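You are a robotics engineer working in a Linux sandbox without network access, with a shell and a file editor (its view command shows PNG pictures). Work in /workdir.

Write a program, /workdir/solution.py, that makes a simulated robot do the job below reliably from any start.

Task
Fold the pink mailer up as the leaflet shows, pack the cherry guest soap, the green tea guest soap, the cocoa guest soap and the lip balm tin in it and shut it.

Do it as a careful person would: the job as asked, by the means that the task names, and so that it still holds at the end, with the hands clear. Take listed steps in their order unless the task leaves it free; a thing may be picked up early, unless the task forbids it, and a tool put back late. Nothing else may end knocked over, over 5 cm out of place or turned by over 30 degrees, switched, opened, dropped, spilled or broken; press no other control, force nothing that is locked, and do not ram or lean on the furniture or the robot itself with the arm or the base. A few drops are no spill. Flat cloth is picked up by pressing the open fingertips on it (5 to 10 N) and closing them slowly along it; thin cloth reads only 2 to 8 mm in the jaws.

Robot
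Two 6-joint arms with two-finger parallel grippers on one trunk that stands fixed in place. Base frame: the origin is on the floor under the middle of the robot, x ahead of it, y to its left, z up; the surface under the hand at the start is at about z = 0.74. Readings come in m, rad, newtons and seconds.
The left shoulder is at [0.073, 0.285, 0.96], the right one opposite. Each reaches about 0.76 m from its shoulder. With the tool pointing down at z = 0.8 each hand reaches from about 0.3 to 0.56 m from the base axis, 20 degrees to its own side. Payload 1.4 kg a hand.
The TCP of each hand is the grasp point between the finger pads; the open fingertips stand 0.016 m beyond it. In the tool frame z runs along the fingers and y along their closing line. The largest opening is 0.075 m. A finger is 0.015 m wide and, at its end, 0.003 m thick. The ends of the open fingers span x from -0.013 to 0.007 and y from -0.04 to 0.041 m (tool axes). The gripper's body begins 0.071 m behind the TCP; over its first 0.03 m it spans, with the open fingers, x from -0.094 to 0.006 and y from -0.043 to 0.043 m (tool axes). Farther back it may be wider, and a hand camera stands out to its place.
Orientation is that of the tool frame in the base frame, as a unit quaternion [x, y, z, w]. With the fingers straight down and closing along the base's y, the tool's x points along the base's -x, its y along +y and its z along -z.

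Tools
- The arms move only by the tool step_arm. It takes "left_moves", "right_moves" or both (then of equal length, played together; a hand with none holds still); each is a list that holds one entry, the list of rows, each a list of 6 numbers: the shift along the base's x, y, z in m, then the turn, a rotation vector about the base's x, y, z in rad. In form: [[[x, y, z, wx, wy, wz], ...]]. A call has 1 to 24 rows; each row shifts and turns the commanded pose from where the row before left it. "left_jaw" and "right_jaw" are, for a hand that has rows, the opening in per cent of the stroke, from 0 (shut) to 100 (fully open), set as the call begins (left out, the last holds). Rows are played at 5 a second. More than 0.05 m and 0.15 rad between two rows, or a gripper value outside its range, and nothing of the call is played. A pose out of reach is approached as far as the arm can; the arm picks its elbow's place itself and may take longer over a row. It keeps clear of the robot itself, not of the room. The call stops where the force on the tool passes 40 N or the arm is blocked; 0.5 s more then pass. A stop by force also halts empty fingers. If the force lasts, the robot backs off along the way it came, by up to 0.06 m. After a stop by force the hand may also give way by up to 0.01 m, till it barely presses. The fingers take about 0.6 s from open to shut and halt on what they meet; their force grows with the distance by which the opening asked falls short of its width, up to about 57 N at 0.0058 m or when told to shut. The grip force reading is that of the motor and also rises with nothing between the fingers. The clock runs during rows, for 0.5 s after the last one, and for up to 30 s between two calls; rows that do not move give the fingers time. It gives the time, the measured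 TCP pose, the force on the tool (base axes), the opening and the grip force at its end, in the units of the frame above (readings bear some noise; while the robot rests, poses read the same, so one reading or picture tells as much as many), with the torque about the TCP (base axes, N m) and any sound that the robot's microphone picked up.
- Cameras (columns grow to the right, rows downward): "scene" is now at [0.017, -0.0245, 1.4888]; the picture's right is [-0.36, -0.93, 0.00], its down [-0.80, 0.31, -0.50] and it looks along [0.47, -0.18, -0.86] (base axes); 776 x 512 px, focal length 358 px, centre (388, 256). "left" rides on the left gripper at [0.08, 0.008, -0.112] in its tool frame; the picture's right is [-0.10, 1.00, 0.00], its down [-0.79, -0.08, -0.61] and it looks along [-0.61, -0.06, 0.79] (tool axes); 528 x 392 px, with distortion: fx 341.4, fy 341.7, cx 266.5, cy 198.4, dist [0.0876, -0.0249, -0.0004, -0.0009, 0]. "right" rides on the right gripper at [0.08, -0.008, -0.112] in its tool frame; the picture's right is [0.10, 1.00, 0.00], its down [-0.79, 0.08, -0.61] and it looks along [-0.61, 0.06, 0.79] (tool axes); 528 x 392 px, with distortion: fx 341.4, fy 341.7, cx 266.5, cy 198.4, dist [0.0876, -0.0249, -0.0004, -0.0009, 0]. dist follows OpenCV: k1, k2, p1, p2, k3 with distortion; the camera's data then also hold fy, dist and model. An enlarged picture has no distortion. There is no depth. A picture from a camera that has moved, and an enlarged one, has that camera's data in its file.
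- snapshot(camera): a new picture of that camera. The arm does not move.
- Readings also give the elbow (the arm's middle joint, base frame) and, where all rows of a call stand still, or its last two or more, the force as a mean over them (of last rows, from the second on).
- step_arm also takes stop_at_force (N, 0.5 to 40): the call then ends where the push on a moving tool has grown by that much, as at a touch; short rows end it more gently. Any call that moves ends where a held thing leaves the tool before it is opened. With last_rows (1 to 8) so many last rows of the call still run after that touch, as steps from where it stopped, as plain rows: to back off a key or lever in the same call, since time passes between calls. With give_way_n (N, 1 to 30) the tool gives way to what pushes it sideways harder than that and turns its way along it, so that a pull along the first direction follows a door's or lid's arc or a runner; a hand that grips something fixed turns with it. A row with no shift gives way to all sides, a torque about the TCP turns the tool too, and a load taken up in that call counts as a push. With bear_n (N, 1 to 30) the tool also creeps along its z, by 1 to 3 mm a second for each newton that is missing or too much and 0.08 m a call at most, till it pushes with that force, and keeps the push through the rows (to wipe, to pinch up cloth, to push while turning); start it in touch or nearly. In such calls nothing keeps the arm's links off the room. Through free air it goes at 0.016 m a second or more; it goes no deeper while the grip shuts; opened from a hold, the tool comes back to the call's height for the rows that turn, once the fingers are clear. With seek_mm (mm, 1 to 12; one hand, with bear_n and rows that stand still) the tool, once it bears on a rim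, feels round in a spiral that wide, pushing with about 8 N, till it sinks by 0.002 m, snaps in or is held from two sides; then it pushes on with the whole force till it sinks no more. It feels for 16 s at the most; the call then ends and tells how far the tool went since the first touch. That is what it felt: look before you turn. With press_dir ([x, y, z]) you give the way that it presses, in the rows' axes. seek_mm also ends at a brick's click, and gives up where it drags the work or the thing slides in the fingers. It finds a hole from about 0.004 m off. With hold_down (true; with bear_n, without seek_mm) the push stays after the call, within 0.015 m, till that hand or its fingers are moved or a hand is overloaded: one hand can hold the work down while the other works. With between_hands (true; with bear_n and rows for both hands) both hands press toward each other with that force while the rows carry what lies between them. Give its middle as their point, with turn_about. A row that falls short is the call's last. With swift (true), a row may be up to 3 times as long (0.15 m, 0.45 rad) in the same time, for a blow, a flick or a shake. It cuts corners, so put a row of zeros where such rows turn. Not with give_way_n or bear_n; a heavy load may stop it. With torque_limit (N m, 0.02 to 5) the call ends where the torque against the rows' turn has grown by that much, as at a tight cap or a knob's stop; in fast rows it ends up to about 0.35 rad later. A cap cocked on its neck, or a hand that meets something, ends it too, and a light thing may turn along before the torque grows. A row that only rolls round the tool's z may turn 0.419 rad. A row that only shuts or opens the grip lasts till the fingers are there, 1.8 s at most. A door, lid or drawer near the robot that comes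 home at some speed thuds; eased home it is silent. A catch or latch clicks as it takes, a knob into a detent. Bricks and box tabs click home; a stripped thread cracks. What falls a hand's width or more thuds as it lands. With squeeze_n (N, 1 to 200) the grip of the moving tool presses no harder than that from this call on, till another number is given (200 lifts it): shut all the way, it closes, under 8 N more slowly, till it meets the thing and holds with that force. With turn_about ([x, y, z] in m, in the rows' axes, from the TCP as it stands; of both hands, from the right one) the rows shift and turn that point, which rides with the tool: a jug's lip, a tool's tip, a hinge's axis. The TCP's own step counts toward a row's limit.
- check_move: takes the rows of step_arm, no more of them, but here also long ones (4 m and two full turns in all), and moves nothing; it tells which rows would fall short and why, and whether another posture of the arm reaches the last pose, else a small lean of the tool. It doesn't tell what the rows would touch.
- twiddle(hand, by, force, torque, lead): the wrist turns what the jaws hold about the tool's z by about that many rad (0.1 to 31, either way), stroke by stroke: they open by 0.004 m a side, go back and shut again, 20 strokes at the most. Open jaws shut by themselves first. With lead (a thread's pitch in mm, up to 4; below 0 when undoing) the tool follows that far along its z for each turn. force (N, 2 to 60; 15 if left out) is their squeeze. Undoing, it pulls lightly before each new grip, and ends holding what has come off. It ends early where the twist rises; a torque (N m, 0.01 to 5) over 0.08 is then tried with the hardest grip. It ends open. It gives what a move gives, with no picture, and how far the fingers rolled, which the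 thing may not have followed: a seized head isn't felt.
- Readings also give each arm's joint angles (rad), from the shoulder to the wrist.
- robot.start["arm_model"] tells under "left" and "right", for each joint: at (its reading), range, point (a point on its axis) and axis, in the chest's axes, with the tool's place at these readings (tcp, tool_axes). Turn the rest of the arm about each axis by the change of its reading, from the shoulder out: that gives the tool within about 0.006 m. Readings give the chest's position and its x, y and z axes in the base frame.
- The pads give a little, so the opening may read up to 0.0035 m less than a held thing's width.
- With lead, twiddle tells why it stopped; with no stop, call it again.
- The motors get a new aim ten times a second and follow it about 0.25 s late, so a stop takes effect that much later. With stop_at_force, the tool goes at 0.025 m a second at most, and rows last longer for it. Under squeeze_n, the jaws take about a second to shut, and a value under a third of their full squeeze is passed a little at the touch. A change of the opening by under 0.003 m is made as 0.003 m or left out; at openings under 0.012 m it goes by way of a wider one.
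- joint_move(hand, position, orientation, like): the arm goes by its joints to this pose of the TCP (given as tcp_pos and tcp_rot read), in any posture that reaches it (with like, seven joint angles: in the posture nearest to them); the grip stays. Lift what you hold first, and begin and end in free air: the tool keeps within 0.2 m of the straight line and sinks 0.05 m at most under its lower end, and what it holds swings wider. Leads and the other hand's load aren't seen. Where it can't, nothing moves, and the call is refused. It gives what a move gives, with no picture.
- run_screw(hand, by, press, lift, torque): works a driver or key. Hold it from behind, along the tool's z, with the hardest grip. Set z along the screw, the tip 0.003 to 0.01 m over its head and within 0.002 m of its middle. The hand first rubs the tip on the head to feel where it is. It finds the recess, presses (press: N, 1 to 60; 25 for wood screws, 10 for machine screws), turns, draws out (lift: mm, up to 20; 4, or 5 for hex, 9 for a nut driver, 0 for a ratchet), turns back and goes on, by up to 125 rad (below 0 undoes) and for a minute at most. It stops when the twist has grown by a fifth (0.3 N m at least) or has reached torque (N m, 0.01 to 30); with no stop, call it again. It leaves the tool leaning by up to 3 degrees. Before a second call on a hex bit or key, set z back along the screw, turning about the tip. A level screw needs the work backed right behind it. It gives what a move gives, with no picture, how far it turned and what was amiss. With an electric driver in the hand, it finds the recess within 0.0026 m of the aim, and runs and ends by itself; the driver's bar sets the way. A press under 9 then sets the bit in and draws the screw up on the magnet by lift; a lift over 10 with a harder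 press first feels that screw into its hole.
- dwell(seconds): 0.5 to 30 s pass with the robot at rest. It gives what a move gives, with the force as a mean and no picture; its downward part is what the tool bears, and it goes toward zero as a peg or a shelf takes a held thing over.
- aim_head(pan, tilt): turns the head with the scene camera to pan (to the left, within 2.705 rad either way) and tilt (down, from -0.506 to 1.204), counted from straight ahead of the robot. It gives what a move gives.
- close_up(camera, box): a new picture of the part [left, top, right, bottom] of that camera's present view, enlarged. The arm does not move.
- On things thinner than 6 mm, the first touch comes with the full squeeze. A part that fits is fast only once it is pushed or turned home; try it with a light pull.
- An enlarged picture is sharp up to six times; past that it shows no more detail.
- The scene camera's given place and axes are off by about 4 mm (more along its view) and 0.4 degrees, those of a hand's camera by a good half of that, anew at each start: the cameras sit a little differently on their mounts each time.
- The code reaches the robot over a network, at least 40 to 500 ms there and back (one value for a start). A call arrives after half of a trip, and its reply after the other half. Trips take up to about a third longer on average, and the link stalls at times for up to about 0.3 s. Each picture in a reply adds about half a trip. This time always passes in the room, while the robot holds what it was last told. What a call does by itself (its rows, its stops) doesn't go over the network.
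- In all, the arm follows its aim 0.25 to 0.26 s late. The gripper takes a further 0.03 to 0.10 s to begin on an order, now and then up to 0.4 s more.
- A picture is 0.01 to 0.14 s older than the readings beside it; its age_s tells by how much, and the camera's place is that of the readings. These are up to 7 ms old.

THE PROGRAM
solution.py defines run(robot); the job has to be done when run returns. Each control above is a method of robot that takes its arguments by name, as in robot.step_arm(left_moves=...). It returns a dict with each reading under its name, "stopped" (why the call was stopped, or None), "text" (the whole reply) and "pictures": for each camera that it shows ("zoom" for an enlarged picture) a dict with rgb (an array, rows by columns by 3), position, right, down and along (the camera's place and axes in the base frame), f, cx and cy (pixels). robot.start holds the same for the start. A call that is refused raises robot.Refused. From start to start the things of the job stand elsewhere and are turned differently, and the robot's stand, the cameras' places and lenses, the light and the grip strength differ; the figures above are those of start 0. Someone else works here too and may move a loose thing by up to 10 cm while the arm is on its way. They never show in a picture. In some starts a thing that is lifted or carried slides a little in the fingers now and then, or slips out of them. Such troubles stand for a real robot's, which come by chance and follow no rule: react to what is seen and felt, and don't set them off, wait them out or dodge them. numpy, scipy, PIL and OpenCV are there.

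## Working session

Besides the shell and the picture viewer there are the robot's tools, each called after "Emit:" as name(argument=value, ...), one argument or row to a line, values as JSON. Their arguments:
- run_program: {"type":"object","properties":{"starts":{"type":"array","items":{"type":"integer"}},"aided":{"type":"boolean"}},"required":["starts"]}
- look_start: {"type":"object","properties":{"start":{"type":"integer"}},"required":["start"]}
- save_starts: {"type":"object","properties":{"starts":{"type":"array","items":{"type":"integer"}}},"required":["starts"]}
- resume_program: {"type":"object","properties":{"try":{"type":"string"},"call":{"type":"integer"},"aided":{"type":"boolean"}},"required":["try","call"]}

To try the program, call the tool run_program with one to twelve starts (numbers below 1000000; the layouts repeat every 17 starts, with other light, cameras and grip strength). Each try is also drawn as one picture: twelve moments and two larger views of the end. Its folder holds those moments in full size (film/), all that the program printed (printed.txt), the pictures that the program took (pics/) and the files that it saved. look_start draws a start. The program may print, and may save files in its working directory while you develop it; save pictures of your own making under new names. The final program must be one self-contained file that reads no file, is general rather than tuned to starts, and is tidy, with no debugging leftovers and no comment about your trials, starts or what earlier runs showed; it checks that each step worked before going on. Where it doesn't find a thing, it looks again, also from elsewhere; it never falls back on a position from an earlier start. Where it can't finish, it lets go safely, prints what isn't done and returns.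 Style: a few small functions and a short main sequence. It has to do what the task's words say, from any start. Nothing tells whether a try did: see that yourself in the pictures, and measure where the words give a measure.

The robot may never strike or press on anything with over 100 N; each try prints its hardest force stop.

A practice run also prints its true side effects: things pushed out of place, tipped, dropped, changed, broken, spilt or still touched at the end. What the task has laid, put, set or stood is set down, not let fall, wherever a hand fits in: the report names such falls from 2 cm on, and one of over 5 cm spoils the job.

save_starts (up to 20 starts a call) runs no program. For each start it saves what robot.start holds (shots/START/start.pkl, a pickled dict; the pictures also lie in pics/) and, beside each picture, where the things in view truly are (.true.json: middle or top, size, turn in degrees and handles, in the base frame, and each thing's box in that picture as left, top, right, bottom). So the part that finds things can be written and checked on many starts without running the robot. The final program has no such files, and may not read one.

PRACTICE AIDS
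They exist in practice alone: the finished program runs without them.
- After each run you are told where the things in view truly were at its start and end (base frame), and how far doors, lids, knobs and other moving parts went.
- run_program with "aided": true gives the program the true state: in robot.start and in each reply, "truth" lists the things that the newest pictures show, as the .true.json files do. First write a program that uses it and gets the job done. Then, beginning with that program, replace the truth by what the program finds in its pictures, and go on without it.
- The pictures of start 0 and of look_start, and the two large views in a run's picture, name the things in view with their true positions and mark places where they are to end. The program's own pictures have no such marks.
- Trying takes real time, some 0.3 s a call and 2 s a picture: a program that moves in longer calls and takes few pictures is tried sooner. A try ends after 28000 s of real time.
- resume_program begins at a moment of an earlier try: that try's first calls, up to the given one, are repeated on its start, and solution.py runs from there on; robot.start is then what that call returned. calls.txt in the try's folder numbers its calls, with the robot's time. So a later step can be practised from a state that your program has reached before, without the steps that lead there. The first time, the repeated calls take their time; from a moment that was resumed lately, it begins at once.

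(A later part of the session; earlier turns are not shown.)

```bash
cd /workdir && wc -l src/*.py dev.py mock.py && cat src/a_math.py src/b_arm.py src/c_card.py
```

```text
  101 src/a_math.py
  133 src/b_arm.py
   60 src/c_card.py
  155 src/d_eye.py
  262 src/e_rig.py
  170 src/f_sight.py
  151 src/g_moves.py
  121 src/h_walls.py
  135 src/i_sides.py
   14 src/z_main.py
  119 dev.py
   54 mock.py
 1475 total
from collections import namedtuple

import cv2
import numpy as np
from scipy.optimize import least_squares
from scipy.spatial.transform import Rotation

X, Y, Z = np.eye(3)
ZERO = np.zeros(3)
SIDE = {"left": 1, "right": -1}
OTHER = {"left": "right", "right": "left"}
TABLE = 740.0


def spin(v):
    return cv2.Rodrigues(np.asarray(v, float))[0]


def rot(axis, degrees):
    return spin(np.asarray(axis, float) / np.linalg.norm(axis) * np.radians(degrees))


def turns(axis, angle):
    """Rotation matrices about a coordinate axis, for an array of angles in rad."""
    R = np.zeros(np.shape(angle) + (3, 3))
    i, j = (axis + 1) % 3, (axis + 2) % 3
    R[..., axis, axis] = 1
    R[..., i, i] = R[..., j, j] = np.cos(angle)
    R[..., j, i] = np.sin(angle)
    R[..., i, j] = -R[..., j, i]
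    return R


def pose(p, R=np.eye(3)):
    T = np.zeros(np.broadcast_shapes(np.shape(p)[:-1], np.shape(R)[:-2]) + (4, 4))
    T[..., :3, :3], T[..., :3, 3], T[..., 3, 3] = R, p, 1
    return T


def inv(T):
    return pose(-T[:3, :3].T @ T[:3, 3], T[:3, :3].T)


def apply(T, p):
    shift = T[..., None, :3, 3] if T.ndim > 2 else T[:3, 3]
    return np.asarray(p, float) @ np.swapaxes(T[..., :3, :3], -1, -2) + shift


def about(point, R):
    """The turn R about a point."""
    return pose(point - R @ np.asarray(point, float), R)


def gap(A, B):
    """The shift and the rotation vector that lead from one pose to another."""
    return np.r_[B[:3, 3] - A[:3, 3], Rotation.from_matrix(B[:3, :3] @ A[:3, :3].T).as_rotvec()]


def norm(v):
    return np.linalg.norm(v, axis=-1)


def unit(v):
    return v / np.maximum(norm(v), 1e-9)[..., None]


def nudge(x):
    """The pose for a shift and a rotation vector."""
    return pose(x[:3], spin(x[3:6]))


def slide(x, y, degrees):
    """Poses for shifts along the table and turns about the vertical."""
    return pose(np.stack(np.broadcast_arrays(x, y, 0.0), -1), turns(2, np.radians(degrees)))


def grid(*axes):
    return np.stack(np.meshgrid(*axes, indexing="ij"), -1).reshape(-1, len(axes))


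def between(A, B, count):
    """So many poses on the straight way from A, the last of them B."""
    d = gap(A, B)
    return np.array([pose(A[:3, 3] + f * d[:3], spin(f * d[3:]) @ A[:3, :3]) for f in np.linspace(0, 1, count + 1)[1:]])


def azimuth(v):
    return np.degrees(np.arctan2(v[..., 1], v[..., 0]))


def ramp(x, low, high):
    return np.clip((x - low) / (high - low), 0, 1)


class Trouble(Exception):
    pass


def require(condition, complaint):
    if not condition:
        raise Trouble(complaint)


# The arms. The working point of a hand is the middle between its fingertips.
DOWN = np.diag([-1.0, 1.0, -1.0])
UPPER, FORE, CRANK, WRIST = 263.93, 245.0, 60.06, 74.73
TIP, TCP = np.array([44.0, 0.0, 181.56]), pose([0, 0, -16.0])
LOW = np.array([-2.583, -1.536, 0.5, -1.536, -1.536, -2.059])
HIGH = np.array([3.019, 2.059, 3.054, 1.536, 1.536, 2.059])
STIFFNESS = np.array([80, 80, 80, 10, 10, 10]) * 1000.0
FRICTION = np.radians([0.3, 0.8, 0.5, 0.5, 0.4, 0.3])
SHELF = np.array([[-1000, -440, 795], [162, 440, 860]])

# Spheres that cover an arm: link (6 hand, 3 wrist, 2 forearm), x, y, z, radius, and whether it rides on a finger.
# Those with a y have a twin on the other side.
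BALLS = [(6, 0, 1, -5, 5, 1), (6, -1, 2, -15, 7, 1), (6, -4, 2, -26, 9, 1), (6, -17, 2, -26, 6, 1), (6, -3, 3, -42, 9, 1),
         (6, -16, 3, -42, 9, 1), (6, -30, 3, -40, 7, 1), (6, -4, 6, -60, 11, 1), (6, -24, 6, -60, 11, 1),
         (6, -46, 6, -58, 10, 1), (6, -6, 10, -80, 13, 1), (6, -35, 10, -78, 13, 1), (6, -62, 10, -76, 13, 1),
         (6, -85, 12, -79, 13, 1), (6, -10, 30, -100, 15, 0), (6, -44, 30, -100, 15, 0), (6, -82, 30, -101, 15, 0),
         (6, -10, 0, -100, 15, 0), (6, -84, 0, -111, 20, 0), (6, -44, 0, -134, 31, 0), (6, -45, 0, -177, 33, 0),
         (6, 84, 0, -137, 20, 0), (6, 45, 0, -140, 10, 0), (6, 10, 0, -140, 10, 0),
         (3, -73, 0, 78, 30, 0), (3, -71, 0, 51, 30, 0), (3, -5, 0, 4, 49, 0),
         (2, -60, 0, 195, 38, 0), (2, -60, 0, 135, 37, 0), (2, -60, 0, 75, 40, 0)]
BALLS = np.array(BALLS + [(k, x, -y, z, r, -f) for k, x, y, z, r, f in BALLS if y], float)
RADII = BALLS[:, 4]
AT_TIP = (BALLS[:, 0] == 6) & (BALLS[:, 3] > -30)


def shoulder(hand):
    return np.array([60.0, 300.0 * SIDE[hand], 960.0])


def chain(hand, q):
    """The frames of the six joints and of the fingertips, for an array of joint angles."""
    s = SIDE[hand]
    steps = ((shoulder(hand), 2, -s), (20 * X, 1, 1), (UPPER * Z, 1, 1), ([-CRANK, 0, FORE], 1, 1),
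             (WRIST * Z, 0, -s), (0 * Z, 2, -s))
    frames = [np.eye(4)]
    for k, (link, axis, sign) in enumerate(steps):
        frames.append(frames[-1] @ pose(link, turns(axis, sign * q[..., k])))
    return frames[1:] + [frames[-1] @ pose(TIP)]


def joints(hand, T):
    """The joint angles for an array of fingertip poses; out of reach, the elbow's angle falls under its range."""
    s, R = SIDE[hand], T[..., :3, :3]
    w = T[..., :3, 3] - R @ TIP - shoulder(hand)
    yaw = np.arctan2(w[..., 1], w[..., 0])
    R = turns(2, -yaw) @ R
    pitch = np.arctan2(R[..., 0, 2], R[..., 2, 2]) % (2 * np.pi)
    R = turns(1, -pitch) @ R
    r, z = norm(w[..., :2]) - 20 - WRIST * np.sin(pitch), w[..., 2] - WRIST * np.cos(pitch)
    fore = np.hypot(FORE, CRANK)
    c = (r * r + z * z - UPPER ** 2 - fore ** 2) / (2 * UPPER * fore)
    bend = np.arccos(np.clip(c, -1, 1))
    q2 = np.arctan2(r, z) - np.arctan2(fore * np.sin(bend), UPPER + fore * np.cos(bend))
    q3 = bend + np.arctan2(CRANK, FORE) - np.maximum(c - 1, 0) * 10
    return np.stack([-s * yaw, q2, q3, pitch - q2 - q3, -s * np.arctan2(-R[..., 1, 2], R[..., 2, 2]),
                     -s * np.arctan2(-R[..., 0, 1], R[..., 0, 0])], -1)


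def jacobian(hand, q, point=ZERO):
    """How a point of the hand shifts (three columns) and the hand turns (three more) with each joint."""
    frames, s = np.stack(chain(hand, q), -3), SIDE[hand]
    axes = (frames[..., :6, :3, :3] @ np.array([-s * Z, Y, Y, Y, -s * X, -s * Z])[..., None])[..., 0]
    levers = frames[..., 6:, :3, :] @ [*point, 1] - frames[..., :6, :3, 3]
    return np.concatenate([np.cross(axes, levers), axes], -1)


def spheres(hand, q, opening):
    frames, local = chain(hand, q), BALLS[:, 1:4] + np.outer(BALLS[:, 5], Y) * opening / 2
    centres = np.zeros(q.shape[:-1] + (len(BALLS), 3), np.float32)
    for k in (2, 3, 6):
        on = BALLS[:, 0] == k
        centres[..., on, :] = local[on] @ np.swapaxes(frames[k][..., :3, :3], -1, -2) + frames[k][..., None, :3, 3]
    return centres


def shelf_gap(centres):
    to_shelf = norm(np.maximum(0, np.maximum(SHELF[0] - centres, centres - SHELF[1])))
    return (np.minimum(to_shelf, norm(abs(centres) - shoulder("left")) - 62) - RADII).min(-1)


def arm_gap(a, b):
    d = (a * a).sum(-1)[..., :, None] + (b * b).sum(-1)[..., None, :] - 2 * a @ np.swapaxes(b, -1, -2)
    return (np.sqrt(np.maximum(d, 0)) - RADII[:, None] - RADII).min((-1, -2))


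class Arm:
    """One arm: its joints as read and as commanded, and the errors between what is read and what is true."""

    def __init__(self, name, reply):
        self.name, self.errors = name, np.zeros(17)
        self.read(reply)
        self.aim = self.q
        self.mount = TCP @ inv(self.tcp) @ camera_pose(reply["pictures"][name])

    def read(self, reply):
        R = Rotation.from_quat(reply[self.name + "_tcp_rot"]).as_matrix()
        self.tcp = pose(np.array(reply[self.name + "_tcp_pos"]) * 1000, R)
        self.q = joints(self.name, self.tcp @ inv(TCP))
        self.opening, self.squeeze = max(reply[self.name + "_width"] * 1000, 0), reply[self.name + "_finger_force"]

    def stand(self, errors=None):
        e = self.errors if errors is None else errors
        return pose(e[12:15]) @ about(shoulder(self.name), spin([e[15], e[16], 0]))

    def tip(self, q=None, errors=None):
        e = self.errors if errors is None else errors
        return self.stand(e) @ chain(self.name, (self.q if q is None else q) + e[:6])[6]

    def camera(self, q=None, errors=None):
        return self.tip(q, errors) @ self.mount @ nudge((self.errors if errors is None else errors)[6:12])

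    def solve(self, T):
        return joints(self.name, inv(self.stand()) @ T) - self.errors[:6]

    def balls(self, q, opening):
        return apply(self.stand(), spheres(self.name, q + self.errors[:6], opening))

    def body(self):
        """Spheres (rows of centre and radius) around the whole arm as it stands."""
        frames = chain(self.name, self.q)
        upper = np.linspace(frames[1][:3, 3], frames[2][:3, 3], 7)
        return np.r_[np.c_[self.balls(self.q, self.opening), RADII], np.c_[upper, np.full(7, 45)]]

    def leaning(self, q, force, point=ZERO, torque=ZERO):
        """The command that makes the soft joints rest at q while the hand pushes with this force."""
        return q + jacobian(self.name, q, point) @ np.r_[force, torque] / STIFFNESS

    def push(self):
        """The force with which the fingertips push, from how far the joints trail their command."""
        J = jacobian(self.name, self.q)[:, :3]
        return np.linalg.lstsq(J / (STIFFNESS * FRICTION)[:, None], (self.aim - self.q) / FRICTION, rcond=None)[0]


# The mailer as a flat drawing: x toward the lid, y to the left, from the middle of its floor.
# A panel is given by its parent, a point on its crease, the axis about which it folds up, and its outline.
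CARD = 3.0
EAR = [(67.3, 100), (67.3, 156.8), (70.5, 160), (109.8, 160), (122.7, 137), (125.5, 100)]
PANELS = {
    "base": (None, None, None, [(-64, -103.2), (-64, 103.2), (64, 103.2), (64, -103.2)]),
    "front": ("base", (-64, 0), Y, [(-64, -101.3), (-127, -101.3), (-127, -10.3), (-121.5, -9), (-118, -5.5), (-116.5, 0),
                                    (-118, 5.5), (-121.5, 9), (-127, 10.3), (-127, 101.3), (-64, 101.3)]),
    "back": ("base", (64, 0), -Y, [(64, -101.3), (64, 101.3), (127.3, 101.3), (127.3, -101.3)]),
    "lid": ("back", (127.3, 0), -Y, [(127.3, -93.7), (127.3, 93.7), (252, 93.7), (252, -93.7)]),
    "tuck": ("lid", (251, 0), -Y, [(251, -88.3), (251, 88.3), (288, 88.3), (296, 86.7), (303, 82), (307.8, 75), (309.5, 67),
                                   (309.5, -67), (307.8, -75), (303, -82), (296, -86.7), (288, -88.3)]),
}
for _h, _s in SIDE.items():
    for _name, _parent, _v, _shape in (
            ("front_ear", "front", 99.8, [(-u, v) for u, v in EAR]),
            ("back_ear", "back", 99.8, EAR),
            ("outer", "base", 103.2, [(-64.2, 103.2), (-65.3, 110), (-65.3, 167.6), (65.3, 167.6), (65.3, 110), (64.2, 103.2)]),
            ("top", _h + "_outer", 166.4, [(-61.3, 166.4), (-61.2, 173.1), (61.2, 173.1), (61.3, 166.4)]),
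            ("inner", _h + "_top", 173.1, [(-61.2, 173.1), (-58.2, 234.5), (58.2, 234.5), (61.2, 173.1)]),
            ("wing", "lid", 91.4, [(129.8, 91.4), (131, 102), (135.5, 111), (143, 120), (153, 129), (166, 138), (182, 147),
                                   (226.2, 147), (246, 91.4)])):
        PANELS[f"{_h}_{_name}"] = (_parent, (0, _s * _v), _s * X, [(u, _s * v) for u, v in _shape])


def frames(M, angles):
    """Where each panel's part of the flat drawing lies, with the creases at these angles and the floor at M;
    but for a lift of the floor, a swing about its back crease and a roll about a side crease."""
    lift, swing, roll = (angles.get(name, 0.0) for name in ("lift", "swing", "roll"))
    M = M @ pose(lift * Z) @ about([64, 0, CARD / 2], rot(Y, swing)) @ about([0, -103 * np.sign(roll), 0], rot(X, roll))
    out = {}
    for name, (parent, at, axis, _) in PANELS.items():
        out[name] = out[parent] @ about([*at, CARD / 2], rot(axis, angles.get(name, 0.0))) if parent else M
    return out


def hull(outline, tolerance):
    return cv2.approxPolyDP(cv2.convexHull(np.float32(outline), clockwise=False), tolerance, True)[:, 0].astype(float)


def prism(outline, low, high, tolerance=2.0):
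    """The bounding planes (rows of normal and offset) of a convex prism: at least eight sides, then its two faces."""
    corners = hull(outline, tolerance)
    d = np.roll(corners, -1, 0) - corners
    n = np.c_[d[:, 1], -d[:, 0]] / norm(d)[:, None]
    sides = np.c_[n, np.zeros(len(n)), -(n @ np.array(outline).T).max(1)]
    return np.r_[sides[np.arange(max(len(n), 8)) % len(n)], [[0, 0, -1, low], [0, 0, 1, -high]]]


PRISMS = {name: prism(panel[3], 0, CARD) for name, panel in PANELS.items()}


def solid_gap(centres, radii, planes):
    """The least distance between the spheres and the prisms."""
    planes = np.float32(planes).transpose(1, 0, 2)
    d = planes[..., :3] @ np.float32(centres).reshape(-1, 3).T + planes[..., 3:]
    d = np.hypot(np.maximum(d[:8].max(0), 0), np.maximum(d[8:].max(0), 0)).min(0)
    return (d.reshape(centres.shape[:-1]) - radii).min(-1)
```

```bash
cd /workdir && cat src/e_rig.py
```

```text
class Ground:
    """What is known of the table: its front edge, and how far each cell is from anything on it and from anything tall."""
    CELLS = grid(np.arange(0, 1100, 10), np.arange(-900, 800, 10), [TABLE]).reshape(110, 170, 3)

    def __init__(self):
        self.seen, self.bare = np.zeros((2, 2, 110, 170))
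        self.edge, self.distances = 0.0, np.full((2, 110, 170), 200.0)

    def add(self, view, M):
        """Takes in a view with the flat mailer at M: a place is empty if bare table shows behind it."""
        table = np.maximum(view.wood, cv2.dilate(view.cover(M, {}), np.ones((11, 11))))
        for k, height in enumerate((0, 100)):
            points = apply(inv(view.C), self.CELLS + height * Z)
            clear = (view.sample(view.clear, points) > 0.99) & (points[..., 2] > 100)
            self.seen[k] += clear
            self.bare[k] += clear & (view.sample(table, points) > 0.7)

    def settle(self):
        empty = self.bare > 0.15 * self.seen
        row = np.argmax(empty[0, :, 50:120].mean(1) > 0.5)
        taken = np.uint8([~empty[0], ~empty[0] & ~empty[1] & (self.seen[1] > 0)])
        taken[0, :row + 2] = taken[1, :row + 20] = 0
        taken = [cv2.morphologyEx(layer, cv2.MORPH_OPEN, np.ones((size, size))) for layer, size in zip(taken, (3, 5))]
        self.edge, self.distances = 10.0 * row, 10 * np.array([cv2.distanceTransform(1 - t, cv2.DIST_L2, 5) for t in taken]) - 5

    def gap(self, points):
        """How far these points are from the things that stand about."""
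        cells = np.clip(np.int32((points[..., :2] - self.CELLS[0, 0, :2]) / 10 + 0.5), 0, [109, 169])
        low, tall = np.maximum(self.distances[:, cells[..., 0], cells[..., 1]], 0)
        return np.minimum(np.hypot(low, np.maximum(points[..., 2] - TABLE - 26, 0)),
                          np.hypot(tall, np.maximum(points[..., 2] - TABLE - 330, 0)))


class Rig:
    """The robot with what it knows: the mailer's place M, its creases' angles, the table and the scene camera's place."""

    def __init__(self, robot):
        self.robot, self.reply = robot, robot.start
        self.hands = {name: Hand(self, name) for name in SIDE}
        self.M, self.angles, self.ground, self.goods = pose([400, 0, TABLE]), {}, Ground(), {}
        self.scene = camera_pose(robot.start["pictures"]["scene"])
        self.random = np.random.default_rng(0)

    def send(self, aims, **options):
        """One call that leads each given hand through its list of joint angles, a row for each."""
        for hand, path in aims.items():
            poses = chain(hand.name, np.array([hand.aim, *path]))[6] @ TCP
            options[hand.name + "_moves"] = [[(gap(A, B) / [1000, 1000, 1000, 1, 1, 1]).tolist() for A, B in zip(poses, poses[1:])]]
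        try:
            self.reply = self.robot.step_arm(**options)
        except self.robot.Refused as refusal:
            raise Trouble(f"a move was refused: {refusal}")
        stopped = self.reply["stopped"] or next((name for name in self.reply if "out of reach" in name), None)
        for hand in self.hands.values():
            hand.read(self.reply)
            hand.aim = hand.q if stopped else aims.get(hand, [hand.aim])[-1]
        return stopped

    def play(self, paths, step=30.0, turn=0.12, rest=0, **options):
        """Leads each given hand through its joint angles in rows of at most step and turn. A stop that only tells of
        something leaving the fingers is passed over: the steps check for themselves what the fingers hold."""
        rows = {hand: hand.rows(path, step, turn) for hand, path in paths.items()}
        count = max(map(len, rows.values())) + rest
        rows = {hand: (r + r[-1:] * count)[:count] for hand, r in rows.items()}
        for i in range(0, count, 24):
            before = {hand: [hand.aim] for hand in self.hands.values()}
            stopped = self.send({hand: r[i:i + 24] for hand, r in rows.items()}, **options)
            if stopped:
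                require("left the tool" in stopped, stopped)
                done = {hand: i + norm(np.array(r[i:i + 24]) - hand.q).argmin() for hand, r in rows.items()}
                return self.play({**before, **{hand: r[done[hand]:] for hand, r in rows.items()}}, step, turn, **options)


# A key is a pose of a hand in the mailer's frame, with how it pushes there, its opening, and the creases' angles then.
Key = namedtuple("Key", "T force point torque jaw state")


def key(p, R, force=ZERO, point=ZERO, torque=ZERO, jaw=0, **state):
    """The key that puts a point of the hand at p."""
    return Key(pose(p - R @ np.asarray(point, float), R), np.asarray(force, float), point, torque, jaw, state)


def backed(k, back=0, up=0):
    return k._replace(T=pose(up * Z) @ k.T @ pose(-back * Z), force=ZERO, torque=ZERO)


def tool(yaw, lean=0, toward=0):
    """Fingers down, turned by yaw, then leaned to point toward that azimuth."""
    return rot(rot(Z, toward) @ -Y, lean) @ rot(Z, yaw) @ DOWN


def tilt(yaw, pitch, lean=0):
    """Fingers down, turned by yaw, pitched to point toward the lid, then leaned to point away from the hand's own side."""
    return rot(X, -lean) @ rot(Y, -pitch) @ tool(yaw)


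ANY_WAY = np.array([tool(yaw, lean, toward) for lean in range(0, 91, 10) for toward in range(0, 360 if lean else 1, 20)
                    for yaw in range(0, 360, 15)])
AMPLE, LEAST = np.array([14, 25, 16, 10, 22.0]), np.array([6, 15, 22, 18, 12.0])
WEIGHTS = np.array([4, 4, 3, 2, 2, 1])


def worry(room):
    """A cost for rows of the slack to the joints' ends and the gaps to shelf, laid table, mailer and other arm."""
    short = np.maximum(1 - room / AMPLE, 0)
    return (8 * short ** 2 + 2 * short + 0.3 * np.maximum(1 - room / (2.5 * AMPLE), 0)).sum(-1)


class Hand(Arm):
    """An arm at work. Its keys and the names of side panels are told as for the left hand, and mirrored for the right."""

    def __init__(self, rig, name):
        super().__init__(name, rig.reply)
        self.rig, self.mirror = rig, np.diag([1.0, SIDE[name], 1, 1])
        self.held = self.grip = self.bearing = None
        self.radii = RADII

    @property
    def mate(self):
        return self.rig.hands[OTHER[self.name]]

    def own(self, name):
        return f"{self.name}_{name}" if "left_" + name in PANELS else name

    def angles(self, state):
        own = {self.own(name): angle * (SIDE[self.name] if name == "roll" else 1) for name, angle in state.items()}
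        return {**self.rig.angles, **own}

    def expect(self, **state):
        self.rig.angles = self.angles(state)

    def angle(self, name):
        return self.rig.angles.get(self.own(name), 0.0)

    def panel(self, name, **state):
        return self.mirror @ frames(np.eye(4), self.angles(state))[self.own(name)] @ self.mirror

    def local(self, T):
        return self.mirror @ inv(self.rig.M) @ T @ self.mirror

    def place(self):
        return self.local(self.tip())

    def posture(self, T, M=None):
        return self.solve((self.rig.M if M is None else M) @ self.mirror @ T @ self.mirror)

    def command(self, k, M=None):
        S = self.mirror[:3, :3]
        W = (self.rig.M if M is None else M)[:3, :3] @ S
        return self.leaning(self.posture(k.T, M), W @ k.force, S @ k.point, W @ k.torque * SIDE[self.name])

    def room(self, q, opening, state=None, skip=(), mates=None, touching=True, aim=None):
        """For joint angles: the slack to the joints' ends (degrees) and the gaps to shelf, laid table, mailer and other arm.
        The mailer counts if a state is given; the other arm as it stands, unless its postures and openings are given.
        The robot keeps its own margin to itself, and goes by the commands for that."""
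        read, true = spheres(self.name, q if aim is None else aim, opening), self.balls(q, opening)
        use = ~AT_TIP if touching else RADII > 0
        balls, radii, mate = true[..., use, :], self.radii[use], self.mate
        gaps = [np.degrees(np.minimum(q - LOW, HIGH - q).min(-1)), np.minimum(shelf_gap(read), shelf_gap(true) + 5),
                (balls[..., 2] - radii).min(-1) - TABLE, *np.full((2, *q.shape[:-1]), 99.0)]
        if "ground" not in skip:
            gaps[2] = np.minimum(gaps[2], (self.rig.ground.gap(balls) - radii).min(-1))
        if state is not None:
            parts, skip = frames(self.rig.M, self.angles(state)), [self.own(name) for name in skip]
            gaps[3] = solid_gap(balls, radii, [PRISMS[n] @ inv(T) for n, T in parts.items() if n not in skip])
        for other, width in [(mate.q, mate.opening)] if mates is None else mates:
            gaps[4] = np.minimum(gaps[4], arm_gap(true, mate.balls(other, width)) - 8)
            gaps[4] = np.minimum(gaps[4], arm_gap(read, spheres(mate.name, mate.aim if mates is None else other, width)) - 28)
        return np.stack(gaps, -1)

    def choose(self, keys, cost=0, **options):
        """Of keys that each hold the same number of poses, those poses that leave most room; with their number and cost."""
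        postures, commands = np.array([self.posture(k.T) for k in keys]), np.array([self.command(k) for k in keys])
        slack = np.minimum(np.minimum(postures, commands) - LOW, HIGH - np.maximum(postures, commands)).min((0, 2))
        cost = cost + 200 * np.maximum(abs(commands - postures).max((0, 2)) - 0.125, 0) + 100 * np.maximum(0.1 - slack, 0)
        some = np.flatnonzero(slack >= min(slack.max(), 0.05))
        rooms = [self.room(q[some], k.jaw, k.state, aim=aim[some], **options) for q, aim, k in zip(postures, commands, keys)]
        cost = cost[some] + worry(np.min(rooms, 0))
        best = some[cost.argmin()]
        return [k._replace(T=k.T[best]) for k in keys], best, cost.min()

    def rows(self, path, step, turn):
        rows = []
        for a, b in zip([self.aim, *path], path):
            require(((b > LOW - 0.03) & (b < HIGH + 0.03)).all(), f"the {self.name} hand does not reach there")
            fine = chain(self.name, np.linspace(a, b, 7))[6] @ TCP
            d = np.array([gap(A, B) for A, B in zip(fine, fine[1:])])
            rows += list(np.linspace(a, b, int(6 * max(norm(d[:, :3]).max() / step, norm(d[:, 3:]).max() / turn)) + 2)[1:])
        return rows

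    def go(self, *path, jaw=None, along={}, **options):
        if jaw is not None:
            options[self.name + "_jaw"] = float(np.clip(jaw / 0.75, 0, 100))
        self.rig.play({self: path or [self.aim], **along}, **options)

    def do(self, *keys, keep=0, **options):
        """Goes through the keys, keeping so much of how far it now trails; the other hand, if it bears down, leans against it."""
        mate, along = self.mate, {}
        if mate.bearing is not None:
            along[mate] = [mate.leaning(mate.bearing, (self.rig.M @ self.mirror)[:3, :2] @ keys[-1].force[:2] * -0.45)]
        keys = [keys[0], *(b._replace(T=T) for a, b in zip(keys, keys[1:])
                           for T in between(a.T, b.T, int(norm(gap(a.T, b.T)[3:]) / 0.3) + 1))]
        self.go(*[self.command(k) + keep * (self.aim - self.q) for k in keys], along=along, **options)

    def bear(self, k, **options):
        """Holds the mailer down with this key from now on."""
        self.go(self.command(k), **options)
        self.bearing = self.aim

    def route(self, goal, opening):
        """A clear way through joint space, by growing a tree from either end and then cutting corners."""
        start, random = self.aim, self.rig.random
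        ends = self.room(np.array([start, goal]), opening, {}, touching=False)

        def clear(a, b):
            q, need = np.linspace(a, b, int(norm((b - a) * WEIGHTS) / 0.1) + 2), LEAST
            for end, at in zip(ends, (start, goal)):
                need = np.minimum(need, end - 2 + 12 * norm((q - at) * WEIGHTS)[:, None])
            return (self.room(q, opening, {}, touching=False) >= need).all()

        trees, way = [[[start]], [[goal]]], [start, goal] if clear(start, goal) else None
        for k in range(800):
            if way:
                break
            mine, theirs = trees[k % 2], trees[1 - k % 2]
            to = np.clip(start + random.random() * (goal - start) + random.normal(0, 0.2 + k / 800, 6), LOW, HIGH)
            branch = min(mine, key=lambda b: norm((b[-1] - to) * WEIGHTS))
            to = branch[-1] + (to - branch[-1]) * min(1, random.uniform(0.3, 1.5) / norm((to - branch[-1]) * WEIGHTS))
            if clear(branch[-1], to):
                mine.append(branch + [to])
                near = min(theirs, key=lambda b: norm((b[-1] - to) * WEIGHTS))
                if clear(to, near[-1]):
                    way = (mine[-1] + near[::-1])[::1 - 2 * (k % 2)]
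        require(way, f"the {self.name} hand finds no clear way")
        short = [0]
        while short[-1] < len(way) - 1:
            i = short[-1]
            short.append(next(j for j in range(len(way) - 1, i, -1) if j == i + 1 or clear(way[i], way[j])))
        return [way[i] for i in short[1:]]

    def travel(self, goal, jaw=None):
        """Goes through free air; briskly, unless it carries something."""
        pace = dict(step=75, turn=0.27, swift=True, rest=1) if self.radii is RADII else {}
        for q in self.route(goal, max(jaw or 0, self.opening)):
            self.go(q, jaw=jaw, **pace)

    def park(self):
        poses = pose(grid([240, 300], [350, 410], [930, 990]) * [1, SIDE[self.name], 1], tool(20 * SIDE[self.name]))
        q = self.solve(poses)
        self.travel(q[(worry(self.room(q, 75, {}, touching=False)) + 0.1 * norm(q - self.q)).argmin()])

    def withdraw(self, back=0, up=0, jaw=None):
        """Stops pushing, opens the fingers if told to, and draws back along them and upward."""
        self.held = self.bearing = None
        if jaw is not None:
            self.go(self.q)
            self.go(jaw=jaw, rest=1, squeeze_n=200)
        T = pose(up * Z) @ self.tip() @ pose(-back * Z)
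        q = self.solve(pose(np.outer([0, 0.02, 0.05, 0.1], shoulder(self.name) - T[:3, 3])) @ T)
        self.go(self.q, np.clip(q[np.argmax(q[:, 2] > LOW[2] + 0.1)], LOW, HIGH))
```

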